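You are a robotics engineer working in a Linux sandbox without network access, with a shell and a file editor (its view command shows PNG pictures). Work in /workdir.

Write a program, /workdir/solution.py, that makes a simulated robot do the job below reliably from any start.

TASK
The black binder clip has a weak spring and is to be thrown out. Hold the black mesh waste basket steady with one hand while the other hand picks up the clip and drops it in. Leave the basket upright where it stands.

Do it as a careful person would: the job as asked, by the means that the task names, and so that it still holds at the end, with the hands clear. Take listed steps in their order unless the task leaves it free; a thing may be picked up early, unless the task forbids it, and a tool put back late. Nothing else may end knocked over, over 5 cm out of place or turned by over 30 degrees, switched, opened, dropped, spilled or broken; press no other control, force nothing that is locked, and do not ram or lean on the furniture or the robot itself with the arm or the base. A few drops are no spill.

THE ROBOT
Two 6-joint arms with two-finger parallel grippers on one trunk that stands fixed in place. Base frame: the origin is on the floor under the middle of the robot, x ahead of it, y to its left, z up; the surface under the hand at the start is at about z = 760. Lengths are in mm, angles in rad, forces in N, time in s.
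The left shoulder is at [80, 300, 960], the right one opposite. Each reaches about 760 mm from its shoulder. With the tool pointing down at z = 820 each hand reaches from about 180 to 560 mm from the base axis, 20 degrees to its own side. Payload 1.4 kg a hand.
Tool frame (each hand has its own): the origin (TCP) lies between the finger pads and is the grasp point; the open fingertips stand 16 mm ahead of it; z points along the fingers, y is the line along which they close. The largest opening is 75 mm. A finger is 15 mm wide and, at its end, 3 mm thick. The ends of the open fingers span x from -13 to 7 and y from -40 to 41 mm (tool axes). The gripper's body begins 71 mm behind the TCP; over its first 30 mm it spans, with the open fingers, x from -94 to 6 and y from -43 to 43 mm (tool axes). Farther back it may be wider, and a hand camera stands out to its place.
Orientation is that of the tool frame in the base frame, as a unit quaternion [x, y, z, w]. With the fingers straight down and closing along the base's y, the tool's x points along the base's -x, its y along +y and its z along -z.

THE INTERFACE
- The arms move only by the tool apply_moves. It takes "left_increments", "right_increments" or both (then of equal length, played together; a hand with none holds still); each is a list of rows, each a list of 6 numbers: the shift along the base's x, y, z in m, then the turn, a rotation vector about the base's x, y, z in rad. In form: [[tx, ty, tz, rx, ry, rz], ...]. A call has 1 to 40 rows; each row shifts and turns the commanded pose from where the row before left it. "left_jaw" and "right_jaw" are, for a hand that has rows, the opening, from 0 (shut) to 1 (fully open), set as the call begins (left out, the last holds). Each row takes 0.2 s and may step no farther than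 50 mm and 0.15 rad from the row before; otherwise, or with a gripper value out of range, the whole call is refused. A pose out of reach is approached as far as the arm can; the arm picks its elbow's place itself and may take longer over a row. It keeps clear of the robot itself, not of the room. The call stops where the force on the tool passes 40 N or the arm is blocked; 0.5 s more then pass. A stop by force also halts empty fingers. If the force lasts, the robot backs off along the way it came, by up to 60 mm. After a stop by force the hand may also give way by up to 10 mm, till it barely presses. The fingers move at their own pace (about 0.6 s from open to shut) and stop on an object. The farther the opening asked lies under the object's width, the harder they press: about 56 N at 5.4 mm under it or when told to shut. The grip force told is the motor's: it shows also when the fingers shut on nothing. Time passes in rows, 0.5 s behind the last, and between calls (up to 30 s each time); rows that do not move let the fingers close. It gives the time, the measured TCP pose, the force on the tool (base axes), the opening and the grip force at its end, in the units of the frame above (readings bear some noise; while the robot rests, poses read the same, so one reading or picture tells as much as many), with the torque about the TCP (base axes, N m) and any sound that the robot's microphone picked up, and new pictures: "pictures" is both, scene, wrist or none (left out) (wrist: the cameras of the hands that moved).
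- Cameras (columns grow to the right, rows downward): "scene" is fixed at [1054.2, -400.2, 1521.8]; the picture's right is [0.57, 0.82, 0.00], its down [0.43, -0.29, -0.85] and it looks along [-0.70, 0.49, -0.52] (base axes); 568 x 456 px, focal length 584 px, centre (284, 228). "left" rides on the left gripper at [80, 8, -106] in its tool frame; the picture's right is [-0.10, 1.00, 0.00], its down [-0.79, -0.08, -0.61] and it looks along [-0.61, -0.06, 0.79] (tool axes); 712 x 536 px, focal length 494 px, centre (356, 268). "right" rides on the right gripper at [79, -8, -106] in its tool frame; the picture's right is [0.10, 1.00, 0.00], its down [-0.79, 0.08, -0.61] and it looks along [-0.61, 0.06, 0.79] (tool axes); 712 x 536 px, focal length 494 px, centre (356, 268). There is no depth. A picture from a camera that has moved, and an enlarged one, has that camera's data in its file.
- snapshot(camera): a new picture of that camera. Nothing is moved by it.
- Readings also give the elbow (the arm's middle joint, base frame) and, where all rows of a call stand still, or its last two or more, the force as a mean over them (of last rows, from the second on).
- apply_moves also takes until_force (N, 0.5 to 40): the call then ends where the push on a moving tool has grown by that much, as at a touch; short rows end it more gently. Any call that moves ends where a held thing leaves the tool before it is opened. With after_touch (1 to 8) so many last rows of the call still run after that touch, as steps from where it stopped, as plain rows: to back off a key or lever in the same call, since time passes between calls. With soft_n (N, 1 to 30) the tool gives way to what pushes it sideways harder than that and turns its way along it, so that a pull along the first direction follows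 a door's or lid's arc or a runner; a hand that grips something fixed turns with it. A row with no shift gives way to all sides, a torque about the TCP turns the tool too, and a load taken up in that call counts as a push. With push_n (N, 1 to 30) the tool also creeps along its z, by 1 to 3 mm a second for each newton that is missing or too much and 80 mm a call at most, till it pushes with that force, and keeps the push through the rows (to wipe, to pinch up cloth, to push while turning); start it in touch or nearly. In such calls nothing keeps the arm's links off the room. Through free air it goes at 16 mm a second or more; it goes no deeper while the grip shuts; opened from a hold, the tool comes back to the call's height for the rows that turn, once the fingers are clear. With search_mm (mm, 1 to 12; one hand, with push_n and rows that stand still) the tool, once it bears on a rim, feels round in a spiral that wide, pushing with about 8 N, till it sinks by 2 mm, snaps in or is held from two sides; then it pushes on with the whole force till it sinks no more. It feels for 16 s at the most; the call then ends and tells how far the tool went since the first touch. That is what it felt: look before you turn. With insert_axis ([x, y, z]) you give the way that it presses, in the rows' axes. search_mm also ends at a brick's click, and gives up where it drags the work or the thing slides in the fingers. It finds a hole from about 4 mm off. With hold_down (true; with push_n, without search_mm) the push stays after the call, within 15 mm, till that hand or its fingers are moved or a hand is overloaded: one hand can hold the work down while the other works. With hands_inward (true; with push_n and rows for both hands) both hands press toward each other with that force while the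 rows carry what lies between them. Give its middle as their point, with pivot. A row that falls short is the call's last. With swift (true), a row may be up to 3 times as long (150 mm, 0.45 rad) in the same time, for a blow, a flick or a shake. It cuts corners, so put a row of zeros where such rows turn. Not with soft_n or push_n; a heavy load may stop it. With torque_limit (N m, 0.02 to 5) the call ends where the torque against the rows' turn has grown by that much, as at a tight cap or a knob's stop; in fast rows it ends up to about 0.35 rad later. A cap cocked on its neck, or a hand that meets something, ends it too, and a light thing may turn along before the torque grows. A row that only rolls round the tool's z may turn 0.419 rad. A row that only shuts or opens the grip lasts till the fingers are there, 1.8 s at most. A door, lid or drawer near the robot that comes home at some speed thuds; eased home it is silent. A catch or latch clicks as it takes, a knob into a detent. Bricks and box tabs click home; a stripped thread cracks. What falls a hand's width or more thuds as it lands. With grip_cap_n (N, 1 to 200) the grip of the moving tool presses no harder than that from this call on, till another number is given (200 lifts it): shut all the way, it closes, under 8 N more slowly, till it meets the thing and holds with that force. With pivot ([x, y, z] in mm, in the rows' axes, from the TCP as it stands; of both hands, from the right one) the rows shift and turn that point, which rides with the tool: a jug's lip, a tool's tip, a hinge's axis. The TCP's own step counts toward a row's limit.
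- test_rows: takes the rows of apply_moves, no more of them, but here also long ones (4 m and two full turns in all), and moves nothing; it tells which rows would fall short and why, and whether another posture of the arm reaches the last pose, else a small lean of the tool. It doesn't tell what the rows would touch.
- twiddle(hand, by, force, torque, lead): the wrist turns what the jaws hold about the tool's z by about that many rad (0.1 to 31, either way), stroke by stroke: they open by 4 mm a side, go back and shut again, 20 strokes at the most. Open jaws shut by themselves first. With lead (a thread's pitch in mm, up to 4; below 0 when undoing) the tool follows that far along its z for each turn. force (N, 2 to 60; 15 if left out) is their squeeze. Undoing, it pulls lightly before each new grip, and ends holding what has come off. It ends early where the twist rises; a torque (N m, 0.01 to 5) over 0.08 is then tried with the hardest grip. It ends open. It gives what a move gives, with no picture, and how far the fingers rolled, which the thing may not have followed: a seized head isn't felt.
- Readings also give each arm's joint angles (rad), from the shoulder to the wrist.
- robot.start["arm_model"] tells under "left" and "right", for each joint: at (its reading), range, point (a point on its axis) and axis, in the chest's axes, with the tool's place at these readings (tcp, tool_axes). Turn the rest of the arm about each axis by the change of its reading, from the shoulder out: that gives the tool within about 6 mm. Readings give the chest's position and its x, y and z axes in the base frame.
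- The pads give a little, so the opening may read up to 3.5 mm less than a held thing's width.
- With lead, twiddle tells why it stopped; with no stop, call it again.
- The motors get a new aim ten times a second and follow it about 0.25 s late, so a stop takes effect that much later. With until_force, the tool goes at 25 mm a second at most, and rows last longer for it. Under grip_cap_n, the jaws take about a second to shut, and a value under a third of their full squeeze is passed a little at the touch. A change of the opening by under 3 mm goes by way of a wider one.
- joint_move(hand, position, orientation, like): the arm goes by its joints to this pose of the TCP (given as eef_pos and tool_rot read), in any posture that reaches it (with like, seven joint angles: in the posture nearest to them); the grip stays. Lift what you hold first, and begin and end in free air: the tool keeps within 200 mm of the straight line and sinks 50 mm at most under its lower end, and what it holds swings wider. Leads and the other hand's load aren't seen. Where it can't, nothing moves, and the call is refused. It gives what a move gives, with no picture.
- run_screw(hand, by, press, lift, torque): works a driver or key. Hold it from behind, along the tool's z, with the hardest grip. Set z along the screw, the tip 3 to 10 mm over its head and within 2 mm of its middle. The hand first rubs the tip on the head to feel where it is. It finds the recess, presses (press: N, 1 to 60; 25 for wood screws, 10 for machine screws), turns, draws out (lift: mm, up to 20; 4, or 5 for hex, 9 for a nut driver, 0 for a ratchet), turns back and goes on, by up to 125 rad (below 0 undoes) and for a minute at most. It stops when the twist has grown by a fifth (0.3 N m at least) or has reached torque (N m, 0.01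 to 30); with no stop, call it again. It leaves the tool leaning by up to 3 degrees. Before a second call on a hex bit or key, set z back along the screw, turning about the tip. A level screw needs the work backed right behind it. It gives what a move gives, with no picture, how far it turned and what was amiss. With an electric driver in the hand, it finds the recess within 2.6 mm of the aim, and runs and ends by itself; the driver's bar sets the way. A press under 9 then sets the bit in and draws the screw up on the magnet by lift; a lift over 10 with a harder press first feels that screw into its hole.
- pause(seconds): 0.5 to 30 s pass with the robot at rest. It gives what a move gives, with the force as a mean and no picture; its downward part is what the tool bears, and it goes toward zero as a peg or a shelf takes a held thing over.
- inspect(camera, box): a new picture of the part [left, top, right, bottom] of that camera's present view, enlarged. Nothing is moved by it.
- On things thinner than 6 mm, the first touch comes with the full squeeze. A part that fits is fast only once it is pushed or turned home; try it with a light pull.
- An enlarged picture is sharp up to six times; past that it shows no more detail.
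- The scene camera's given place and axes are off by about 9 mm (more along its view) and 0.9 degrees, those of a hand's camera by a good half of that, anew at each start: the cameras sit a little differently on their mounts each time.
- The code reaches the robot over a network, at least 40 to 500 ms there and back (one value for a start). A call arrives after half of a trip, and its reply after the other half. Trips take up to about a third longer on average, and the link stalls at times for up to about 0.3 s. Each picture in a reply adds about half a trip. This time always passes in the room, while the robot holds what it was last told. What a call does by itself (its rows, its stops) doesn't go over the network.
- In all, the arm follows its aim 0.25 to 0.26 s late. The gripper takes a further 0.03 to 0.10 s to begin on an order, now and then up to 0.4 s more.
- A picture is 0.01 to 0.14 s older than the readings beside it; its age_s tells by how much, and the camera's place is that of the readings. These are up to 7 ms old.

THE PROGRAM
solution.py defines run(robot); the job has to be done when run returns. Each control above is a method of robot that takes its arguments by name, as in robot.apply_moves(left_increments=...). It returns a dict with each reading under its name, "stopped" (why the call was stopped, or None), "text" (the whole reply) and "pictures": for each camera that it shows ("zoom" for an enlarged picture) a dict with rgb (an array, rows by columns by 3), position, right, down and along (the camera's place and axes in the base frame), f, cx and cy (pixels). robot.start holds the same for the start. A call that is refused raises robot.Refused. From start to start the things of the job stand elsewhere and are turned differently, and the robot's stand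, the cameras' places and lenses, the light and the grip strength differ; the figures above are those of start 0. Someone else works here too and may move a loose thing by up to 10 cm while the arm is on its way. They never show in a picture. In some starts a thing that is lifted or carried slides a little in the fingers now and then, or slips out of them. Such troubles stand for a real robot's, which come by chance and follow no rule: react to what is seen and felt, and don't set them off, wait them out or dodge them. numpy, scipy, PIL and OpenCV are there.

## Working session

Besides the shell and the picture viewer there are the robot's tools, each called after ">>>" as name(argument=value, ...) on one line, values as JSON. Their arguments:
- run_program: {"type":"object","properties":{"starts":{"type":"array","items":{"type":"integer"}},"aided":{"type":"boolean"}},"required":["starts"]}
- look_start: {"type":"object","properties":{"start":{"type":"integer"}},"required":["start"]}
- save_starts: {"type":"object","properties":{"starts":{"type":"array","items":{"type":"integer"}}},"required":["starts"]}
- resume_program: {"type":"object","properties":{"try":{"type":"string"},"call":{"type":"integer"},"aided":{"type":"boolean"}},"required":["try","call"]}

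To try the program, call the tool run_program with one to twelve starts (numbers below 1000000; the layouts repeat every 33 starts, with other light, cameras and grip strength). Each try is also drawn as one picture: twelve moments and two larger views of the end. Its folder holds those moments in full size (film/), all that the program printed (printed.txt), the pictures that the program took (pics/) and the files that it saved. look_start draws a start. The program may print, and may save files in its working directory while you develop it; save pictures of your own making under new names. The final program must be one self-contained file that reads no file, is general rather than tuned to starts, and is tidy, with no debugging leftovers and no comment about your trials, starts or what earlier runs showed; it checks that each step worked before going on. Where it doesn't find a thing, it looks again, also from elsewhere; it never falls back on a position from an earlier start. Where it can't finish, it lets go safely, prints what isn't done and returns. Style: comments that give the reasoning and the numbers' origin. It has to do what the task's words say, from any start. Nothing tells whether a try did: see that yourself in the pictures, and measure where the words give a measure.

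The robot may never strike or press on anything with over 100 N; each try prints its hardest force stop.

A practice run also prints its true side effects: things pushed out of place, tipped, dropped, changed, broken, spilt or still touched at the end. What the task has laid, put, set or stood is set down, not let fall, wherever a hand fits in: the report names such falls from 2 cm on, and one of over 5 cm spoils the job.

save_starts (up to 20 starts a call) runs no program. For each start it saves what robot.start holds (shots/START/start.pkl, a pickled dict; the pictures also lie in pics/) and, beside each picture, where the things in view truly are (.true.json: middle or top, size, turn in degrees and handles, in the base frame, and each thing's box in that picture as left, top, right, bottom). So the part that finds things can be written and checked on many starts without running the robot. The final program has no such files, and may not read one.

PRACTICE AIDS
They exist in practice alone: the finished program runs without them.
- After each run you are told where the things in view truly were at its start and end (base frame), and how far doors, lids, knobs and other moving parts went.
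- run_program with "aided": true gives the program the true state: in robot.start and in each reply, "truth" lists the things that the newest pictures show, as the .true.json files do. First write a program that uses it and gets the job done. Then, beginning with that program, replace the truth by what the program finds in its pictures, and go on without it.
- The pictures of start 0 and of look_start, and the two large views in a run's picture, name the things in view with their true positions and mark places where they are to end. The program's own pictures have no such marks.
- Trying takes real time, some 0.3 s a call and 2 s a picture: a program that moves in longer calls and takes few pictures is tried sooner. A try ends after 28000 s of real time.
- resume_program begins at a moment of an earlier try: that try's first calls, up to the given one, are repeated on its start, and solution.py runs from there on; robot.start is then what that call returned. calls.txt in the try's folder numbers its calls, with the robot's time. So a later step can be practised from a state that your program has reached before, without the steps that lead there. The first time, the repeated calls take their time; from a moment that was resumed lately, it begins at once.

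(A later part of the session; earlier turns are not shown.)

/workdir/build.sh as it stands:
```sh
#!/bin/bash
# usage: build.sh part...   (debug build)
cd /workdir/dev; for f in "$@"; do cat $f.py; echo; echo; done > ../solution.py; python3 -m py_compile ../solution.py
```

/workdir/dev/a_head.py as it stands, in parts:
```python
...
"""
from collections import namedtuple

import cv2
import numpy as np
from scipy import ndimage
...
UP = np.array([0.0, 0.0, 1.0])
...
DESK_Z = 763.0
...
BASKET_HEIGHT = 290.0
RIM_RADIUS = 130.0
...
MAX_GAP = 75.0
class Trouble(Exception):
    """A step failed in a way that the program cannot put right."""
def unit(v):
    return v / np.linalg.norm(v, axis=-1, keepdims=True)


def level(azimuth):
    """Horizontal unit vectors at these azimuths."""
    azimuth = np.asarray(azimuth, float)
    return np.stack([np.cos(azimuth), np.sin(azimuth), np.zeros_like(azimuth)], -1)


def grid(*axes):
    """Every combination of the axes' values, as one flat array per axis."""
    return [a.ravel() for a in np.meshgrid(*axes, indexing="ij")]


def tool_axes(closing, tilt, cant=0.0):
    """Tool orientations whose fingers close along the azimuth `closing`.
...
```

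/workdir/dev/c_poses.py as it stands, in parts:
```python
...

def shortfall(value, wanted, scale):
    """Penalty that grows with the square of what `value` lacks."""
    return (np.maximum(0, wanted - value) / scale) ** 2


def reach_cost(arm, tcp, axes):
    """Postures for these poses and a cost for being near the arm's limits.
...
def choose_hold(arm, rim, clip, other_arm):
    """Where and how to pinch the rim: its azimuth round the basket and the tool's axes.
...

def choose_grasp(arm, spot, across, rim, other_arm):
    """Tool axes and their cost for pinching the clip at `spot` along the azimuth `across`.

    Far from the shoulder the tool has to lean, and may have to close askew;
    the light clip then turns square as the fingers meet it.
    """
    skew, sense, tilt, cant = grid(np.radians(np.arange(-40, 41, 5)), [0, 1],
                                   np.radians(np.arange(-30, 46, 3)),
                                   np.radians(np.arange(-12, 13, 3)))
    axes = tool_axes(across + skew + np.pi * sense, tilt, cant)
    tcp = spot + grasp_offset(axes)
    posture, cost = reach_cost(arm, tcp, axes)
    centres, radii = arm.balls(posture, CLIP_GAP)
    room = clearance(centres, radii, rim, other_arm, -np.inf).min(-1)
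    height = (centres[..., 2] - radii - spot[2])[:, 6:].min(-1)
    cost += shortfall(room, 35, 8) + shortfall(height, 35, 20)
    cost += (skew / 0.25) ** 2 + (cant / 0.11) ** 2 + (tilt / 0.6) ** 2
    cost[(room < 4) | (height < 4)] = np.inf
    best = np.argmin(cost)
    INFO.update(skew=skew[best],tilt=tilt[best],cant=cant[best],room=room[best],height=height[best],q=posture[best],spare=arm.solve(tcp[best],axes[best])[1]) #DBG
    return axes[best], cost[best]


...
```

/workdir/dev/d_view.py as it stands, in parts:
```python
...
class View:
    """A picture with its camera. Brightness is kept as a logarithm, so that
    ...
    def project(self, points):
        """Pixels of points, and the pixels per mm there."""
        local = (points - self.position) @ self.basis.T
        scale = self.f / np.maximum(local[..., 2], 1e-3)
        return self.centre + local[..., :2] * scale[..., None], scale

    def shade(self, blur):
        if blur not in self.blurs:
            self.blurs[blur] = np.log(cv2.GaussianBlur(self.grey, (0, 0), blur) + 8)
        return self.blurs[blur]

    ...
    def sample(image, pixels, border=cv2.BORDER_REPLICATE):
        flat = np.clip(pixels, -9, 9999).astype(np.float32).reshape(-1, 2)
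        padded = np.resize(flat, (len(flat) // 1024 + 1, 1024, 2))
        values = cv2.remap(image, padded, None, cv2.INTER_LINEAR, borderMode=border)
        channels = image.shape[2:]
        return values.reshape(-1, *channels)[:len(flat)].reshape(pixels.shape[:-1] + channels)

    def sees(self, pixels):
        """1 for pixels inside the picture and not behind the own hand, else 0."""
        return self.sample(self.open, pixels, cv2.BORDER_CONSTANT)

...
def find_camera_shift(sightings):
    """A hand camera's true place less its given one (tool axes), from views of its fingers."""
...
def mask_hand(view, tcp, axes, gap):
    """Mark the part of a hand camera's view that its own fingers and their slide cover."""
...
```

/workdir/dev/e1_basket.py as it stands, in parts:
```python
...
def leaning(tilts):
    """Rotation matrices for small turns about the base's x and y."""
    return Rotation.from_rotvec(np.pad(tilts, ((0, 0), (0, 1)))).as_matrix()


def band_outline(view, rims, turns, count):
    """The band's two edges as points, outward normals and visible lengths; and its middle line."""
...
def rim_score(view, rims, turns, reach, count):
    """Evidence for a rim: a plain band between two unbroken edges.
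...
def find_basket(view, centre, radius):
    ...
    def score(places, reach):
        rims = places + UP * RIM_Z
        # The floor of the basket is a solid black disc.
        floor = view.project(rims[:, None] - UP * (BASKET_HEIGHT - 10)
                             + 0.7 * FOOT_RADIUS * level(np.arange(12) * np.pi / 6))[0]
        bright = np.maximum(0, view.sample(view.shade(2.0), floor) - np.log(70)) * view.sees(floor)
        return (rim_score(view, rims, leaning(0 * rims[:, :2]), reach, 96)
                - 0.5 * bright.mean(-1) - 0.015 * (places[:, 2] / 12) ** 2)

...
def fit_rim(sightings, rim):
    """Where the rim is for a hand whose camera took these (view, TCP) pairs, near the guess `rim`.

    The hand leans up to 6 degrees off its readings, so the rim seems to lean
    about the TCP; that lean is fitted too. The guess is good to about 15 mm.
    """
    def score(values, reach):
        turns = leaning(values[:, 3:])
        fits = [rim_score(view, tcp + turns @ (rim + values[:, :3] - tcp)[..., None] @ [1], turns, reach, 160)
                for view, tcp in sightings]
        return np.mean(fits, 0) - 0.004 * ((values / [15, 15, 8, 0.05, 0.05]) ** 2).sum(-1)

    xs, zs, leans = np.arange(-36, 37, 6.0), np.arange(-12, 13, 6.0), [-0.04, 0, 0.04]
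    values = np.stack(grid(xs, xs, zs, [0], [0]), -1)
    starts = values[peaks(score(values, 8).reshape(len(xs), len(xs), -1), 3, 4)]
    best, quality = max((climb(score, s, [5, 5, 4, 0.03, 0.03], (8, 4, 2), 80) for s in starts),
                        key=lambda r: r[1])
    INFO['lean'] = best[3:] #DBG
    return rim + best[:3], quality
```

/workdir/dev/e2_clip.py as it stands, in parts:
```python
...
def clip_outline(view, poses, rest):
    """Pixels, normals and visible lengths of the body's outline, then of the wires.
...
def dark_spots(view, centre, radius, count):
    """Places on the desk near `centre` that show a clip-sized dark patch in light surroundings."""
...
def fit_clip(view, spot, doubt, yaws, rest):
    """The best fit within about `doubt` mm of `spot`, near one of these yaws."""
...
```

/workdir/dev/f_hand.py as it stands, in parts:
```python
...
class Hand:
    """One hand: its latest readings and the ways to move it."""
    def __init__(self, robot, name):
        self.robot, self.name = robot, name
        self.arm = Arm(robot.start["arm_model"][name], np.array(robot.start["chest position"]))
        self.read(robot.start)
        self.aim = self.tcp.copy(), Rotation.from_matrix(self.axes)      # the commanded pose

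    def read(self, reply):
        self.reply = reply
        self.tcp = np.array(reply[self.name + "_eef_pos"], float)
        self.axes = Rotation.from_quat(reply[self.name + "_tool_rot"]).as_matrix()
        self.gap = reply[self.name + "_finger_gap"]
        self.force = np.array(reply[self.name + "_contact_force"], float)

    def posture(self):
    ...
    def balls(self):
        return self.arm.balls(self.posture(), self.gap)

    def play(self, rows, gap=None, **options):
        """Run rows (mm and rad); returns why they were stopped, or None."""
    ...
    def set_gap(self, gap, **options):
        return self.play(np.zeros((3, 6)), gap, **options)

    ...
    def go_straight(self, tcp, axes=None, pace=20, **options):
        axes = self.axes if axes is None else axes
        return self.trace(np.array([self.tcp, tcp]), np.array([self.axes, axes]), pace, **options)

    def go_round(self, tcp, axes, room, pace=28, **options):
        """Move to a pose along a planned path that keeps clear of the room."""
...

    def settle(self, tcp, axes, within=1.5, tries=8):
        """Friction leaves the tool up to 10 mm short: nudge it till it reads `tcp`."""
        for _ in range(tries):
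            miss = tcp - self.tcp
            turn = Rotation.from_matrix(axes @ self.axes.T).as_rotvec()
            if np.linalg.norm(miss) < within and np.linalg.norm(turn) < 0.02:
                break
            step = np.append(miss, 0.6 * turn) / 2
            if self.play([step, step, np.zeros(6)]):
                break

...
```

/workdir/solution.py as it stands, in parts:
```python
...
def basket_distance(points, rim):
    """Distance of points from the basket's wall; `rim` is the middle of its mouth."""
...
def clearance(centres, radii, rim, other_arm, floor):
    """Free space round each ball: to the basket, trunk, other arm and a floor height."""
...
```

View /workdir/pics/m.png

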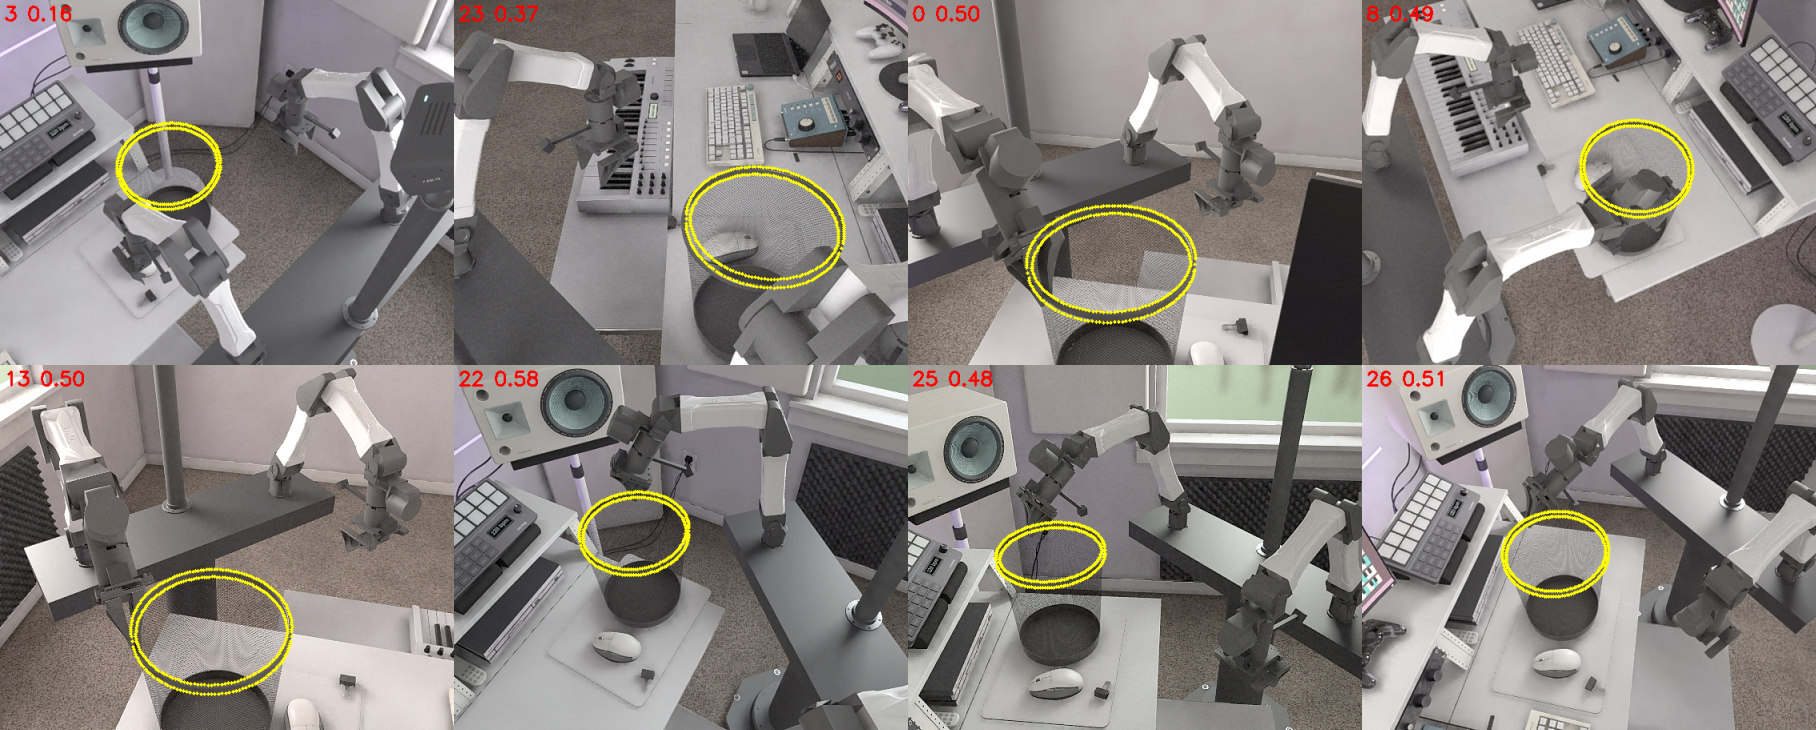

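```bash
cd /workdir && python3 - <<'E'
s=open('dev/e1_basket.py').read()
s=s.replace('''        # The floor of the basket is a solid black disc.
''','''        # The floor of the basket is a solid black disc, though an arm may hide most of it.
''')
s=s.replace('''        bright = np.maximum(0, view.sample(view.shade(2.0), floor) - np.log(70)) * view.sees(floor)
''','''        darkest = np.percentile(view.sample(view.shade(2.0), floor) * view.sees(floor), 25, axis=-1)
''').replace("- 0.5 * bright.mean(-1) - 0.015","- 0.5 * np.maximum(0, darkest - np.log(70)) - 0.015")
s=s.replace('''    xs, zs, leans = np.arange(-36, 37, 6.0), np.arange(-12, 13, 6.0), [-0.04, 0, 0.04]
''','''    xs, zs = np.arange(-30, 31, 6.0), np.arange(-12, 13, 6.0)
''').replace("score(values, 8).reshape","score(values, 10).reshape").replace("(8, 4, 2), 80) for","(10, 6, 4, 2), 64, 6) for")
s=s.replace('''        fits = [rim_score(view, tcp + turns @ (rim + values[:, :3] - tcp)[..., None] @ [1], turns, reach, 160)
                for view, tcp in sightings]''','''        rims = rim + values[:, :3]
        fits = [rim_score(view, tcp + np.einsum("nij,nj->ni", turns, rims - tcp), turns, reach, 128)
                for view, tcp in sightings]''')
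open('dev/e1_basket.py','w').write(s)

s=open('dev/c_poses.py').read()
s=s.replace('''def shortfall(''','''# The rim is pinched at the middle of its band, 10 mm under its top.
HOLD_RADIUS = 126.5
HOLD_DEPTH = 10.0
HOLD_HOVER = 80.0

# Over the clip the fingertips stay well above its 17 mm while the camera checks.
CLIP_HOVER = 35.0


def shortfall(''',1)
i=s.index('def choose_grasp')
s=s[:i]+'''def grasp_point(spot, axes):
    """The TCP that pinches the body over `spot`, with the fingertips 2 mm over the desk."""
    return spot + UP * 7 - axes[..., 2] * 11


def look_point(spot, axes):
    """A TCP some 100 mm short of the grasp from which the hand's camera sees the clip."""
    return grasp_point(spot, axes) + UP * 20 - axes[..., 2] * 85


def choose_grasp(arm, clip, rim, other_arm):
    """Tool axes and opening for pinching the clip across its two ends.

    Far from the shoulder the tool has to lean, and may have to close askew;
    the light clip then turns square as the fingers meet it.
    """
    skew, sense, tilt, cant = grid(np.radians(np.arange(-40, 41, 5)), [0, 1],
                                   np.radians(np.arange(-30, 52, 3)),
                                   np.radians(np.arange(-12, 13, 3)))
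    axes = tool_axes(clip.yaw + skew + np.pi * sense, tilt, cant)
    # 8 mm spare at each side; the body is 22 mm long.
    gaps = RESTS[clip.rest][2] * np.cos(skew) + 22 * np.abs(np.sin(skew)) + 16
    cost = (skew / 0.25) ** 2 + (cant / 0.11) ** 2 + (tilt / 0.6) ** 2
    for tcp, share in (look_point(clip.spot, axes), 0.5), (grasp_point(clip.spot, axes), 1):
        posture, strain = reach_cost(arm, tcp, axes)
        centres, radii = arm.balls(posture, 55)
        room = clearance(centres, radii, rim, other_arm, -np.inf).min(-1)
        height = (centres[..., 2] - radii - DESK_Z)[:, 6:].min(-1)
        cost += share * (strain + shortfall(room, 35, 8) + shortfall(height, 35, 20))
        cost[(room < 4) | (height < 4)] = np.inf
    best = np.argmin(cost)
    log('grasp', np.degrees([skew[best],tilt[best],cant[best]]), f'room {room[best]:.0f} height {height[best]:.0f} cost {cost[best]:.1f}') #DBG
    if not np.isfinite(cost[best]):
        raise Trouble("the clip lies where the hand cannot reach it")
    return axes[best], gaps[best]


def choose_survey(arm, target, rim, other_arm):
    """A pose from which the hand's camera overlooks the desk round `target`, or None."""
    closing, tilt, far = grid(np.radians(np.arange(0, 360, 15)), np.radians(np.arange(-30, 46, 15)),
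                              [290, 340, 390])
    axes = tool_axes(closing, tilt)
    # The target shows above the fingertips, on a line 24 degrees off the tool's z.
    eye = target - far[:, None] * (axes @ [-np.sin(0.42), 0, np.cos(0.42)])
    tcp = eye - axes @ [80, 0, -106]
    posture, cost = reach_cost(arm, tcp, axes)
    room = clearance(*arm.balls(posture, MAX_GAP), rim, other_arm, DESK_Z + 70).min(-1)
    sight = basket_distance(eye + np.linspace(0, 1, 12)[:, None, None] * (target - eye), rim).min(0)
    cost += shortfall(room, 50, 8) + shortfall(sight, 50, 15) + (tilt / 0.4) ** 2 + ((far - 390) / 80) ** 2
    cost[room < 25] = np.inf
    best = np.argmin(cost)
    return (tcp[best], axes[best]) if np.isfinite(cost[best]) else None


def choose_drop(arm, rim, other_arm):
    """A pose low over the basket's mouth, with the closing line level so the clip falls free."""
    steps = np.arange(-60, 61, 20)
    dx, dy, rise, closing, tilt = grid(steps, steps, np.arange(0, 161, 20),
                                       np.radians(np.arange(0, 360, 20)),
                                       np.radians(np.arange(20, 81, 10)))
    tcp = rim + np.stack([dx, dy, rise], -1)
    axes = tool_axes(closing, tilt)
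    posture, cost = reach_cost(arm, tcp, axes)
    usable = np.isfinite(cost) & (np.hypot(dx, dy) < 75)
    if not usable.any():
        raise Trouble("the basket's mouth is out of reach")
    tcp, axes, posture, cost = tcp[usable], axes[usable], posture[usable], cost[usable]
    room = clearance(*arm.balls(posture, 50), rim, other_arm, DESK_Z).min(-1)
    cost += shortfall(room, 40, 8) + (posture[:, 4] / 0.5) ** 2 + (1 + axes[:, 2, 2]) ** 2 * 2
    cost += (((tcp - rim) / [35, 35, 60]) ** 2).sum(-1)
    best = np.argmin(cost)
    log('drop', tcp[best] - rim, f'room {room[best]:.0f} cost {cost[best]:.1f}') #DBG
    return tcp[best], axes[best]


def choose_retreat(arm, tcp, axes, rim, other_arm):
    """A TCP, up and toward the robot, that leaves a hand's width round the hand."""
    shifts = np.stack(grid(np.arange(-120, 1, 30), np.arange(-120, 121, 30), np.arange(0, 91, 30)), -1)
    posture, cost = reach_cost(arm, tcp + shifts, np.broadcast_to(axes, (len(shifts), 3, 3)))
    room = clearance(*arm.balls(posture, MAX_GAP), rim, other_arm, DESK_Z).min(-1)
    cost += shortfall(room, 100, 15) + ((shifts / 100) ** 2).sum(-1)
    return tcp + shifts[np.argmin(cost)] if np.isfinite(cost).any() else tcp
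'''
open('dev/c_poses.py','w').write(s)

s=open('dev/f_hand.py').read()
s=s.replace('''      # the commanded pose
''','''      # the commanded pose
        self.sightings = [(View(robot.start["pictures"][name]), self.tcp, self.axes, self.gap)]
        self.camera_shift = None
''')
s=s.replace('''        self.force = np.array(reply[self.name + "_contact_force"], float)
''','''        self.force = np.array(reply[self.name + "_contact_force"], float) #DBG
''')
i=s.index('    def settle')
s=s[:i]+'''    def sink(self, tcp, axes):
        """Come down on a pose from above.

        Friction leaves the soft arm up to 14 mm short, so it is nudged on till
        it reads the height. It creeps in jumps of up to 7 mm; where 9 mm of
        nudges bring nothing, it stands on something and the push is taken off.
        """
        if self.go_straight(tcp, axes, pace=10):
            return
        unspent = 0
        for _ in range(8):
            miss, height = tcp - self.tcp, self.tcp[2]
            if miss[2] > -1.5 or unspent > 9:
                break
            step = np.clip(miss[2], -8, -3)
            if self.play([[*(0.5 * miss[:2]), step, 0, 0, 0], np.zeros(6)]):
                return
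            unspent = max(0, unspent - step - (height - self.tcp[2]))
        self.play([[0, 0, unspent + 3, 0, 0, 0]])

    def rise(self, height):
        """Lift straight up; turning round from a descent takes up to 20 mm more of command."""
        goal = self.tcp + UP * height
        stopped = self.go_straight(goal, pace=14)
        if not stopped and goal[2] - self.tcp[2] > 8:
            stopped = self.go_straight(goal, pace=14)
        return stopped

    def look(self):
        """A new view from the hand's camera. The first three also serve to calibrate it."""
        self.read(self.robot.snapshot(camera=self.name))
        picture = self.reply["pictures"][self.name]
        if len(self.sightings) < 3:
            self.sightings.append((View(picture), self.tcp, self.axes, self.gap))
            self.camera_shift = find_camera_shift(self.sightings)[0]
            log(self.name, 'shift', self.camera_shift) #DBG
        return self.corrected(picture)

    def corrected(self, picture):
        view = View(picture)
        view.position += self.axes @ self.camera_shift
        mask_hand(view, self.tcp, self.axes, self.gap)
        return view
'''
open('dev/f_hand.py','w').write(s)
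E
cat > dev/g_job.py <<'E'
# ------------------------------------------------------------------- the job

# Fit qualities that count as a find: true fits score 0.4 to 0.65 for the rim
# and 0.6 to 0.9 for the clip; clutter stays under the limits.
RIM_FOUND = 0.27
CLIP_FOUND = 0.55
CLIP_FOLLOWED = 0.48

# Shut on nothing, the fingers read 0; on the rim about 7, on the clip 13 to 33.
EMPTY_GAP = 3.0


class Job:
    """The steps of the job, and what is known of the two things."""

    def __init__(self, robot):
        self.robot = robot
        self.hands = [Hand(robot, "left"), Hand(robot, "right")]
        self.picker, self.holder = self.hands
        self.rim = self.scene_rim = self.clip = None
        self.clip_has_fallen = False

    def others(self, hand):
        return next(other for other in self.hands if other is not hand).balls()

    def room(self, hand):
        """The measure of free space for a hand's paths; the floor clears low things on the desk."""
        return partial(clearance, rim=self.rim, other_arm=self.others(hand), floor=DESK_Z + 15)

    def scene(self):
        reply = self.robot.snapshot(camera="scene")
        dbg_seen(reply) #DBG
        return View(reply["pictures"]["scene"])

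    # Finding things

    def find_basket(self):
        """Search the space ahead of the robot. Where that fails, an arm may be in the way."""
        for hand in None, *self.hands:
            if hand:
                hand.go_straight(hand.tcp + [-70, 0.3 * hand.tcp[1], 40])
            self.scene_rim, quality = find_basket(self.scene(), [500, 0], 400)
            log('basket', self.scene_rim, f'{quality:.2f}') #DBG
            if quality > RIM_FOUND:
                self.rim = self.scene_rim
                return
        raise Trouble("the basket is not to be seen")

    def basket_has_moved(self):
        """Compare with the last scene picture, in which the camera's errors were the same."""
        rim, quality = find_basket(self.scene(), self.scene_rim, 130)
        log('basket again', rim - self.scene_rim, f'{quality:.2f}') #DBG
        if quality < RIM_FOUND or np.linalg.norm((rim - self.scene_rim)[:2]) < 14:
            return False
        self.rim = self.scene_rim = rim
        return True

    def spot_clip(self, hand, centre, radius):
        """Search with a hand's camera (None: the scene camera), enlarging the likeliest spots."""
        rests = range(len(RESTS)) if self.clip_has_fallen else [0]

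        def fit(view, spot):
            return max((fit_clip(view, spot, 6, ANY_YAW, rest) for rest in rests), key=quality_of)

        view = hand.look() if hand else self.scene()
        guesses = [fit(view, spot) for spot in dark_spots(view, centre, radius, 14)]
        finds = []
        for guess in sorted(guesses, key=quality_of, reverse=True)[:3]:
            if guess.quality < 0.4:
                break
            reply = self.robot.inspect(camera=hand.name if hand else "scene", box=view.box(guess.spot, 65))
            zoom = (hand.corrected if hand else View)(reply["pictures"]["zoom"])
            finds.append(fit(zoom, guess.spot))
            log('spot', hand and hand.name, f'{guess.quality:.2f}', dbg_clip(zoom, finds[-1])) #DBG
            if finds[-1].quality > CLIP_FOUND + 0.07:
                break
        return max((find for find in finds if find.quality > CLIP_FOUND), key=quality_of, default=None)

    def find_clip(self, hands, places):
        """Look with the scene camera, then with `hands` from over each of `places`."""
        self.clip = self.spot_clip(None, self.rim, 450)
        for place, hand in product(places, hands):
            if self.clip:
                return
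            pose = choose_survey(hand.arm, place, self.rim, self.others(hand))
            if pose and (len(hands) == 1 or (place[1] >= self.rim[1]) == (hand.name == "left")):
                hand.go_round(*pose, self.room(hand), gap=MAX_GAP)
                self.clip = self.spot_clip(hand, place, 200) or self.spot_clip(None, self.rim, 450)
        if not self.clip:
            raise Trouble("the clip is not to be seen")

    def round_basket(self):
        """Places on the desk round the basket, leaving out the far side."""
        return list(self.rim - UP * BASKET_HEIGHT + 260 * level(np.radians([90, 135, 45, -90, -135, -45])))

    def find_clip_again(self):
        last = np.append(self.clip.spot[:2], DESK_Z)
        self.clip = self.spot_clip(self.picker, last, 150)
        if not self.clip:
            self.find_clip([self.picker], [last, *self.round_basket()])

    def follow_clip(self, doubt):
        """Renew the clip's place from the picking hand's camera; False if it is not there."""
        view = self.picker.look()
        dbg_seen(self.picker.reply) #DBG
        clip = fit_clip(view, self.clip.spot, doubt, [self.clip.yaw], self.clip.rest)
        log('follow', clip.spot - self.clip.spot, dbg_clip(view, clip)) #DBG
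        if clip.quality > CLIP_FOLLOWED:
            self.clip = clip
        return clip.quality > CLIP_FOLLOWED

    # Holding the basket

    def try_hold(self):
        hand = self.holder
        azimuth, axes = choose_hold(hand.arm, self.rim, self.clip.spot, self.others(hand))

        def grip_point():
            return self.rim + level(azimuth) * HOLD_RADIUS - UP * HOLD_DEPTH

        sightings = []

        def rim_is_there():
            if self.basket_has_moved():
                return False
            sightings.append((hand.look(), hand.tcp))
            rim, quality = fit_rim(sightings[-2:], self.rim)
            log('rim', rim, rim - self.rim, f'{quality:.2f}', np.degrees(INFO['lean'])); dbg_rim(sightings[-1], rim) #DBG
            if quality > RIM_FOUND:
                self.rim = rim
            return True

        if hand.go_round(grip_point() + UP * HOLD_HOVER, axes, self.room(hand), gap=MAX_GAP) or not rim_is_there():
            return False
        if hand.go_straight(grip_point() + UP * HOLD_HOVER / 2, axes) or not rim_is_there():
            return False
        hand.sink(grip_point(), axes)
        if not rim_is_there():
            return False
        # Centred on the wall, the fingers do not drag the basket as they shut.
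        miss = grip_point() - hand.tcp
        miss = level(azimuth) * (miss @ level(azimuth)) + UP * min(miss[2], 0)
        log('hold miss', miss) #DBG
        if np.linalg.norm(miss) > 4:
            hand.sink(hand.tcp + miss, axes)
        hand.set_gap(0, grip_cap_n=15)
        return self.basket_is_held()

    def basket_is_held(self):
        return EMPTY_GAP < self.holder.gap < 14

    def hold_basket(self):
        for _ in range(4):
            if self.try_hold():
                return
            self.release_basket()
        raise Trouble("the rim could not be gripped")

    def release_basket(self):
        hand = self.holder
        hand.set_gap(MAX_GAP)
        depth = self.rim[2] + HOLD_HOVER - HOLD_DEPTH - hand.tcp[2]
        if depth > 10:
            hand.rise(depth)

    # Picking up the clip

    def try_pick(self):
        hand = self.picker
        doubt = 15.0
        for _ in range(3):
            planned = self.clip
            axes, gap = choose_grasp(hand.arm, planned, self.rim, self.others(hand))
            if hand.go_round(look_point(planned.spot, axes), axes, self.room(hand), gap=gap):
                return False
            if not self.follow_clip(doubt):
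                return False
            doubt = 6.0
            if np.linalg.norm(self.clip.spot - planned.spot) < 30 and abs(self.clip.yaw - planned.yaw) < 0.17:
                break
        for _ in range(3):
            if hand.go_straight(grasp_point(self.clip.spot, axes) + UP * CLIP_HOVER, axes):
                return False
            if not self.follow_clip(doubt):
                return False
            hand.sink(grasp_point(self.clip.spot, axes), axes)
            if not self.follow_clip(4.0):
                return False
            miss = hand.tcp - grasp_point(self.clip.spot, hand.axes)
            across = unit(hand.axes[:, 1] * [1, 1, 0])
            along, height = miss @ np.cross(UP, across), miss[2]
            log(f'grasp miss across {miss @ across:.1f} along {along:.1f} height {height:.1f}') #DBG
            if abs(miss @ across) < 8 and abs(along) < 6 and height < 7:
                hand.set_gap(0, grip_cap_n=200)
                return hand.gap > EMPTY_GAP
            hand.rise(CLIP_HOVER)
        return False

    def back_off(self):
        """Open the picking hand and take it up to where its camera has a wider view."""
        hand = self.picker
        if hand.gap < 45:
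            hand.set_gap(45)
        depth = DESK_Z + 110 - hand.tcp[2]
        if depth > 10:
            hand.rise(depth)

    # Dropping it in

    def carry(self):
        """Bring the clip over the basket's mouth; False if it does not get there."""
        hand = self.picker
        if hand.rise(70) or hand.gap < EMPTY_GAP:
            return False
        tcp, axes = choose_drop(hand.arm, self.rim, self.others(hand))
        free, start, way = self.room(hand), hand.tcp[:2], (tcp - hand.tcp)[:2]

        def room(centres, radii):
            # Keep near the straight line, over the desk: a clip that slips can be fetched there.
            offset = centres[..., :2, :2].mean(-2) - start
            aside = offset - np.clip(offset @ way / (way @ way), 0, 1)[..., None] * way
            return np.minimum(free(centres, radii), 65 - 0.3 * np.linalg.norm(aside, axis=-1)[..., None])

        return not hand.go_round(tcp, axes, room) and hand.gap > EMPTY_GAP and self.over_mouth()

    def over_mouth(self):
        return np.linalg.norm((self.picker.tcp - self.rim)[:2]) < RIM_RADIUS - 40

    def let_fall(self):
        """Open over the mouth; True once the clip is heard to land."""
        hand = self.picker
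        hand.set_gap(60)
        return "thud" in hand.reply["text"]

    def throw_out_clip(self):
        for _ in range(7):
            if self.try_pick():
                self.clip_has_fallen = True
                if self.carry() and self.let_fall():
                    return
            self.back_off()
            self.find_clip_again()
        raise Trouble("the clip could not be brought into the basket")

    def withdraw(self):
        for hand in self.picker, self.holder:
            if hand is self.holder:
                self.release_basket()
            hand.go_straight(choose_retreat(hand.arm, hand.tcp, hand.axes, self.rim, self.others(hand)))


def quality_of(clip):
    return clip.quality


def run(robot):
    job = Job(robot)
    try:
        job.find_basket()
        job.find_clip(job.hands, job.round_basket())
        if job.clip.spot[1] < job.rim[1]:         # each hand works on its own side
            job.picker, job.holder = job.holder, job.picker
        job.hold_basket()
        job.throw_out_clip()
        print("The clip is in the basket.")
    except Trouble as trouble:
        print("Not done: the clip is not in the basket, because", trouble)
    if job.rim is not None:
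        job.withdraw()
    dbg_end() #DBG
E
python3 - <<'E'
s=open('/workdir/dev/a_head.py').read()
s=s.replace("from collections import namedtuple\n","from collections import namedtuple\nfrom functools import partial\nfrom itertools import product\n")
open('/workdir/dev/a_head.py','w').write(s)
s=open('/workdir/dev/d_view.py').read()
s=s.replace('''    def shade(self, blur):''','''    def box(self, point, radius):
        """The part of the picture that shows `radius` mm round a point; a sixth of it at least."""
        pixel, scale = self.project(point)
        size = np.array(self.grey.shape[::-1])
        half = size / 2 * np.clip(2 * radius * scale / size[1], 1 / 6, 1)
        pixel = np.clip(pixel, half, size - half)
        return [int(edge) for edge in (*(pixel - half), *(pixel + half))]

    def shade(self, blur):''')
open('/workdir/dev/d_view.py','w').write(s)
s=open('/workdir/dev/lib.py').read()
s=s.replace("INFO={}","INFO={}\ndef log(*a): print(*a)")
open('/workdir/dev/lib.py','w').write(s)
E
cat > dev/dbg.py <<'E'
import pickle,builtins
_log=open('log.txt','w')
def log(*a): builtins.print(*a,file=_log); _log.flush()
INFO={}; CROPS=[]; VIEWS=[]
np.set_printoptions(precision=1,suppress=True,linewidth=170)
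def dbg_call(h,rows,opt):
    r=h.reply
    extra=' '.join(f'{k.split("_")[-1]}={v:.2f}' for k,v in opt.items() if 'incr' not in k)
    snd=[l for l in r['text'].split('\n') if not l.startswith(('left_','right_','chest','time_s','left joints','right joints','truth'))]
    log(f"  t={r['time_s']} {h.name[0]} n={len(rows)} d={rows[:,:3].sum(0)*1e3} {extra} -> {h.tcp} lag {h.aim[0]-h.tcp} gap {h.gap} F {h.force} {r['stopped'] or ''} {snd or ''}")
def dbg_seen(r):
    for o in r.get('truth',[]):
        if o['name'] in('binder clip','waste paper basket','computer mouse'):
            k=(o['centre'],o.get('yaw'),o.get('tilt'))
            if INFO.get(o['name'])!=k: INFO[o['name']]=k; log('  TRUE',o['name'],*k)
def dbg_gam(im): return np.clip((im/255.)**0.65*255,0,255).astype(np.uint8)
def dbg_add(im,txt):
    im=cv2.resize(im,(400,300),interpolation=cv2.INTER_AREA); cv2.putText(im,f'{len(CROPS)} {txt}',(3,18),0,.6,(255,0,0),2); CROPS.append(im); dbg_end()
def dbg_clip(v,c):
    im=dbg_gam(v.picture['rgb'])
    for P,n,w in clip_outline(v,np.r_[c.spot,c.yaw,c.lean][None],c.rest):
        for p,ww in zip(P[0],w[0]):
            if ww>0 and np.abs(p).max()<3000: cv2.circle(im,tuple(np.round(p).astype(int)),2,(255,255,0),-1)
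    VIEWS.append(('clip',v.picture,v.position,tuple(c))); dbg_add(im,f'{c.quality:.2f}')
    return f'#{len(CROPS)-1} {c.spot} yaw {np.degrees(c.yaw):.0f} rest {c.rest} q {c.quality:.2f}'
def dbg_rim(s,rim):
    v,tcp=s; im=dbg_gam(v.picture['rgb']); T=leaning(INFO['lean'][None])
    for P,n,w in band_outline(v,(tcp+T[0]@(rim-tcp))[None],T,128)[0]:
        for p,ww in zip(P[0],w[0]):
            if ww>0: cv2.circle(im,tuple(np.round(p).astype(int)),3,(255,255,0),-1)
    VIEWS.append(('rim',v.picture,v.position,tcp,rim)); dbg_add(im,'rim')
def dbg_end():
    if not CROPS: return
    n=4; C=CROPS+[CROPS[0]*0]*(-len(CROPS)%n)
    cv2.imwrite('fits.png',np.vstack([np.hstack(C[i:i+n]) for i in range(0,len(C),n)])[...,::-1])
    pickle.dump(VIEWS,open('views.pkl','wb'))
E
cat > b.sh <<'E'
#!/bin/bash
/workdir/build.sh a_head dbg b_arm c_poses d_view e1_basket e2_clip f_hand g_job
E
chmod +x b.sh; ./b.sh; python3 -c "import pyflakes" ; wc -l solution.py
```

```text
1150 solution.pyTraceback (most recent call last):
  File "<string>", line 1, in <module>
    import pyflakes
ModuleNotFoundError: No module named 'pyflakes'
```

>>> run_program(starts=[0,22,3], aided=true)

```text
start 0: the program crashed; ended at 13 s after 6 calls; force stops 0; side effects: none; picture: runs/006_start0/film.png
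truly, at the start (base frame, mm): waste paper basket middle [573.0, -105.0, 908.0], turned -135.0 degrees; binder clip middle [630.0, 152.0, 771.0], turned 142.0 degrees; console power button middle [658.0, -371.0, 790.0], slid to -0.0 (shut 0.0, open 1.0); track nine pan knob middle [598.0, 382.0, 678.0], turned to 135.0 degrees (shut 0.0, open 270.0); track six pan knob middle [621.0, 358.0, 678.0], turned to 135.0 degrees (shut 0.0, open 270.0); top c piano key middle [533.0, 459.0, 645.0], turned to -0.0 degrees (shut 0.0, open 3.0); track three pan knob middle [644.0, 334.0, 678.0], turned to 135.0 degrees (shut 0.0, open 270.0); track five pan knob middle [643.0, 379.0, 678.0], turned to 135.0 degrees (shut 0.0, open 270.0); high b piano key middle [542.0, 480.0, 645.0], turned to -0.0 degrees (shut 0.0, open 3.0); high a sharp piano key middle [575.0, 460.0, 652.0], turned to -0.0 degrees (shut 0.0, open 3.0); track two pan knob middle [666.0, 355.0, 678.0], turned to 135.0 degrees (shut 0.0, open 270.0); high a piano key middle [560.0, 497.0, 645.0], turned to -0.0 degrees (shut 0.0, open 3.0); high g sharp piano key middle [594.0, 478.0, 652.0], turned to -0.0 degrees (shut 0.0, open 3.0); mouse mat middle [619.0, -37.0, 761.0], turned -137.0 degrees; track one pan knob middle [688.0, 377.0, 678.0], turned to 135.0 degrees (shut 0.0, open 270.0); high g piano key middle [577.0, 514.0, 645.0], turned to -0.0 degrees (shut 0.0, open 3.0)
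truly, at the end (base frame, mm): waste paper basket middle [573.0, -105.0, 908.0], turned -135.0 degrees; binder clip middle [630.0, 152.0, 771.0], turned 142.0 degrees; track nine pan knob middle [598.0, 382.0, 678.0], turned to 135.0 degrees (shut 0.0, open 270.0); drum click button middle [777.0, -357.0, 967.0], slid to -0.0 (shut 0.0, open 1.0); track six pan knob middle [621.0, 358.0, 678.0], turned to 135.0 degrees (shut 0.0, open 270.0); drum undo button middle [798.0, -334.0, 967.0], slid to -0.0 (shut 0.0, open 1.0); tempo dial middle [702.0, -474.0, 991.0], turned to 135.0 degrees (shut 0.0, open 270.0); drum solo button middle [791.0, -370.0, 979.0], slid to -0.0 (shut 0.0, open 1.0); top c piano key middle [533.0, 459.0, 645.0], turned to -0.0 degrees (shut 0.0, open 3.0); track three pan knob middle [644.0, 334.0, 678.0], turned to 135.0 degrees (shut 0.0, open 270.0); drum erase button middle [819.0, -311.0, 967.0], slid to -0.0 (shut 0.0, open 1.0); drum kit button middle [812.0, -347.0, 979.0], slid to -0.0 (shut 0.0, open 1.0); drum bass button middle [806.0, -383.0, 990.0], slid to -0.0 (shut 0.0, open 1.0); track five pan knob middle [643.0, 379.0, 678.0], turned to 135.0 degrees (shut 0.0, open 270.0); high b piano key middle [542.0, 480.0, 645.0], turned to -0.0 degrees (shut 0.0, open 3.0); high a sharp piano key middle [575.0, 460.0, 652.0], turned to -0.0 degrees (shut 0.0, open 3.0)
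truly, parts that move: console power button slides from 0 (shut) to 1 (open) mm: -0 at the start, -0 to -0 on the way, -0 at the end; track nine pan knob turns from 0 (shut) to 270 (open) degrees: 135 at the start, 135 to 135 on the way, 135 at the end; track six pan knob turns from 0 (shut) to 270 (open) degrees: 135 at the start, 135 to 135 on the way, 135 at the end; top c piano key turns from 0 (shut) to 3 (open) degrees: -0 at the start, -0 to -0 on the way, -0 at the end; track three pan knob turns from 0 (shut) to 270 (open) degrees: 135 at the start, 135 to 135 on the way, 135 at the end; track five pan knob turns from 0 (shut) to 270 (open) degrees: 135 at the start, 135 to 135 on the way, 135 at the end; high b piano key turns from 0 (shut) to 3 (open) degrees: -0 at the start, -0 to -0 on the way, -0 at the end; high a sharp piano key turns from 0 (shut) to 3 (open) degrees: -0 at the start, -0 to -0 on the way, -0 at the end
Traceback (most recent call last):
  File "solution.py", line 1141, in run
    job.hold_basket()
    ~~~~~~~~~~~~~~~^^
  File "solution.py", line 1032, in hold_basket
    if self.try_hold():
       ~~~~~~~~~~~~~^^
  File "solution.py", line 1011, in try_hold
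    if hand.go_round(grip_point() + UP * HOLD_HOVER, axes, self.room(hand), gap=MAX_GAP) or not rim_is_there():
                                                                                                ~~~~~~~~~~~~^^
  File "solution.py", line 1004, in rim_is_there
    sightings.append((hand.look(), hand.tcp))
                      ~~~~~~~~~^^
  File "solution.py", line 864, in look
    self.read(self.robot.snapshot(camera=self.name))
    ~~~~~~~~~^^^^^^^^^^^^^^^^^^^^^^^^^^^^^^^^^^^^^^^
  File "solution.py", line 772, in read
    self.tcp = np.array(reply[self.name + "_eef_pos"], float)
                        ~~~~~^^^^^^^^^^^^^^^^^^^^^^^^
KeyError: 'right_eef_pos'

start 22: the program crashed; ended at 12 s after 6 calls; force stops 0; side effects: none; picture: runs/006_start22/film.png
truly, at the start (base frame, mm): waste paper basket middle [462.0, -288.0, 908.0], turned -135.0 degrees; binder clip middle [515.0, -37.0, 771.0], turned -29.0 degrees
truly, at the end (base frame, mm): waste paper basket middle [462.0, -288.0, 908.0], turned -135.0 degrees; binder clip middle [515.0, -37.0, 771.0], turned -29.0 degrees; tempo dial middle [737.0, -510.0, 991.0], turned to 135.0 degrees (shut 0.0, open 270.0); mouse mat middle [508.0, -219.0, 761.0], turned -137.0 degrees; drum pad eight middle [780.0, -543.0, 1013.0], slid to -0.0 (shut 0.0, open 1.0); drum pad seven middle [808.0, -513.0, 1013.0], slid to -0.0 (shut 0.0, open 1.0); right mouse button middle [592.0, -182.0, 788.0], slid to -0.0 (shut 0.0, open 1.0)
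truly, parts that move: tempo dial turns from 0 (shut) to 270 (open) degrees: 135 at the start, 135 to 135 on the way, 135 at the end; drum pad eight slides from 0 (shut) to 1 (open) mm: -0 at the start, -0 to -0 on the way, -0 at the end; drum pad seven slides from 0 (shut) to 1 (open) mm: -0 at the start, -0 to -0 on the way, -0 at the end; right mouse button slides from 0 (shut) to 1 (open) mm: -0 at the start, -0 to -0 on the way, -0 at the end
Traceback (most recent call last):
  File "solution.py", line 1141, in run
    job.hold_basket()
    ~~~~~~~~~~~~~~~^^
  File "solution.py", line 1032, in hold_basket
    if self.try_hold():
       ~~~~~~~~~~~~~^^
  File "solution.py", line 1011, in try_hold
    if hand.go_round(grip_point() + UP * HOLD_HOVER, axes, self.room(hand), gap=MAX_GAP) or not rim_is_there():
                                                                                                ~~~~~~~~~~~~^^
  File "solution.py", line 1004, in rim_is_there
    sightings.append((hand.look(), hand.tcp))
                      ~~~~~~~~~^^
  File "solution.py", line 864, in look
    self.read(self.robot.snapshot(camera=self.name))
    ~~~~~~~~~^^^^^^^^^^^^^^^^^^^^^^^^^^^^^^^^^^^^^^^
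  File "solution.py", line 772, in read
    self.tcp = np.array(reply[self.name + "_eef_pos"], float)
                        ~~~~~^^^^^^^^^^^^^^^^^^^^^^^^
KeyError: 'right_eef_pos'

start 3: the program crashed; ended at 14 s after 6 calls; force stops 0; side effects: none; picture: runs/006_start3/film.png
truly, at the start (base frame, mm): waste paper basket middle [530.0, 119.0, 908.0], turned -90.0 degrees; binder clip middle [397.0, 346.0, 771.0], turned -5.0 degrees; computer mouse middle [507.0, 293.0, 784.0], turned -77.0 degrees; left mouse button middle [541.0, 312.0, 788.0], slid to -0.0 (shut 0.0, open 1.0); mouse wheel middle [544.0, 299.0, 789.0], turned to 0.0 degrees (shut 0.0, open 360.0); right mouse button middle [547.0, 286.0, 788.0], slid to -0.0 (shut 0.0, open 1.0); mouse mat middle [514.0, 200.0, 761.0], turned -92.0 degrees
truly, at the end (base frame, mm): waste paper basket middle [530.0, 119.0, 908.0], turned -90.0 degrees; binder clip middle [397.0, 346.0, 771.0], turned -5.0 degrees; computer mouse middle [507.0, 293.0, 784.0], turned -77.0 degrees; left mouse button middle [541.0, 312.0, 788.0], slid to -0.0 (shut 0.0, open 1.0); mouse wheel middle [544.0, 299.0, 789.0], turned to 0.0 degrees (shut 0.0, open 360.0); right mouse button middle [547.0, 286.0, 788.0], slid to -0.0 (shut 0.0, open 1.0); mouse mat middle [514.0, 200.0, 761.0], turned -92.0 degrees; tempo dial middle [882.0, 161.0, 991.0], turned to 135.0 degrees (shut 0.0, open 270.0); drum pad eight middle [935.0, 168.0, 1013.0], slid to -0.0 (shut 0.0, open 1.0); drum pad seven middle [934.0, 208.0, 1013.0], slid to -0.0 (shut 0.0, open 1.0); drum click button middle [852.0, 297.0, 967.0], slid to -0.0 (shut 0.0, open 1.0); drum pad sixteen middle [967.0, 169.0, 1032.0],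 slid to -0.0 (shut 0.0, open 1.0); drum solo button middle [871.0, 298.0, 979.0], slid to -0.0 (shut 0.0, open 1.0); drum pad six middle [932.0, 248.0, 1013.0], slid to -0.0 (shut 0.0, open 1.0)
truly, parts that move: left mouse button slides from 0 (shut) to 1 (open) mm: -0 at the start, -0 to -0 on the way, -0 at the end; mouse wheel turns from 0 (shut) to 360 (open) degrees: 0 at the start, 0 to 0 on the way, 0 at the end; right mouse button slides from 0 (shut) to 1 (open) mm: -0 at the start, -0 to -0 on the way, -0 at the end; tempo dial turns from 0 (shut) to 270 (open) degrees: 135 at the start, 135 to 135 on the way, 135 at the end; drum pad eight slides from 0 (shut) to 1 (open) mm: -0 at the start, -0 to -0 on the way, -0 at the end; drum pad seven slides from 0 (shut) to 1 (open) mm: -0 at the start, -0 to -0 on the way, -0 at the end; drum click button slides from 0 (shut) to 1 (open) mm: -0 at the start, -0 to -0 on the way, -0 at the end; drum pad sixteen slides from 0 (shut) to 1 (open) mm: -0 at the start, -0 to -0 on the way, -0 at the end
Traceback (most recent call last):
  File "solution.py", line 1141, in run
    job.hold_basket()
    ~~~~~~~~~~~~~~~^^
  File "solution.py", line 1032, in hold_basket
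    if self.try_hold():
       ~~~~~~~~~~~~~^^
  File "solution.py", line 1011, in try_hold
    if hand.go_round(grip_point() + UP * HOLD_HOVER, axes, self.room(hand), gap=MAX_GAP) or not rim_is_there():
                                                                                                ~~~~~~~~~~~~^^
  File "solution.py", line 1004, in rim_is_there
    sightings.append((hand.look(), hand.tcp))
                      ~~~~~~~~~^^
  File "solution.py", line 864, in look
    self.read(self.robot.snapshot(camera=self.name))
    ~~~~~~~~~^^^^^^^^^^^^^^^^^^^^^^^^^^^^^^^^^^^^^^^
  File "solution.py", line 772, in read
    self.tcp = np.array(reply[self.name + "_eef_pos"], float)
                        ~~~~~^^^^^^^^^^^^^^^^^^^^^^^^
KeyError: 'right_eef_pos'
```

```bash
cd /workdir && sed -i 's/        self.read(self.robot.snapshot(camera=self.name))/        self.play(np.zeros((1, 6)), pictures="wrist")/' dev/f_hand.py && sed -i 's/f.{k.split("_")\[-1\]}={v:.2f}. for k,v in opt.items() if .incr. not in k/f"{k[-3:]}={v if isinstance(v,str) else round(v,2)}" for k,v in opt.items() if "incr" not in k/' dev/dbg.py && grep -n "extra=" dev/dbg.py && ./b.sh && wc -l dev/{a_head,dbg,b_arm,c_poses,d_view,e1_basket,e2_clip,f_hand,g_job}.py; cat runs/006_start0/log.txt
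```

```text
8:    extra=' '.join(f"{k[-3:]}={v if isinstance(v,str) else round(v,2)}" for k,v in opt.items() if "incr" not in k)
   60 dev/a_head.py
   36 dev/dbg.py
  156 dev/b_arm.py
  130 dev/c_poses.py
  141 dev/d_view.py
   98 dev/e1_basket.py
  121 dev/e2_clip.py
  120 dev/f_hand.py
  270 dev/g_job.py
 1132 total
  TRUE waste paper basket [573.0, -105.0, 908.0] -135.0 0
  TRUE binder clip [630.0, 152.0, 771.0] 142.0 0
basket [ 564.7 -104.1 1047.7] 0.65
spot None 0.79 #0 [631.7 159.1 763.6] yaw 144 rest 0 q 0.75
  t=11.7 r n=21 d=[143.9  69.1 233.5] jaw=1.00 -> [ 541.1 -230.8 1120.8] lag [ 1.6  2.1 -3.1] gap 75.0 F [-0.9 -1.3  1.2]  
basket again [-0.4  0.  -0.3] 0.61
```

>>> run_program(starts=[22], aided=true)

```text
start 22: the program ran to its end; ended at 78 s after 34 calls; force stops 0; side effects: none; picture: runs/007_start22/film.png
truly, at the start (base frame, mm): waste paper basket middle [462.0, -288.0, 908.0], turned -135.0 degrees; binder clip middle [515.0, -37.0, 771.0], turned -29.0 degrees
truly, at the end (base frame, mm): waste paper basket middle [467.0, -284.0, 908.0], turned -139.0 degrees; binder clip middle [417.0, -228.0, 769.0], turned -137.0 degrees; mouse mat middle [508.0, -219.0, 761.0], turned -136.0 degrees; computer mouse middle [569.0, -149.0, 784.0], turned -122.0 degrees; right mouse button middle [592.0, -182.0, 788.0], slid to -0.0 (shut 0.0, open 1.0); left mouse button middle [606.0, -159.0, 788.0], slid to -0.0 (shut 0.0, open 1.0); tempo dial middle [737.0, -510.0, 991.0], turned to 135.0 degrees (shut 0.0, open 270.0); right studio speaker middle [601.0, -842.0, 1141.0], turned -172.0 degrees; isolation pad middle [594.0, -837.0, 1000.0], turned -172.0 degrees
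truly, parts that move: tempo dial turns from 0 (shut) to 270 (open) degrees: 135 at the start, 135 to 135 on the way, 135 at the end; drum pad eight slides from 0 (shut) to 1 (open) mm: -0 at the start, -0 to -0 on the way, -0 at the end; drum pad seven slides from 0 (shut) to 1 (open) mm: -0 at the start, -0 to -0 on the way, -0 at the end; right mouse button slides from 0 (shut) to 1 (open) mm: -0 at the start, -0 to -0 on the way, -0 at the end; console power button slides from 0 (shut) to 1 (open) mm: -0 at the start, -0 to -0 on the way, -0 at the end; drum click button slides from 0 (shut) to 1 (open) mm: -0 at the start, -0 to -0 on the way, -0 at the end; drum pad sixteen slides from 0 (shut) to 1 (open) mm: -0 at the start, -0 to -0 on the way, -0 at the end; drum solo button slides from 0 (shut) to 1 (open) mm: -0 at the start, -0 to -0 on the way, -0 at the end
The clip is in the basket.
```

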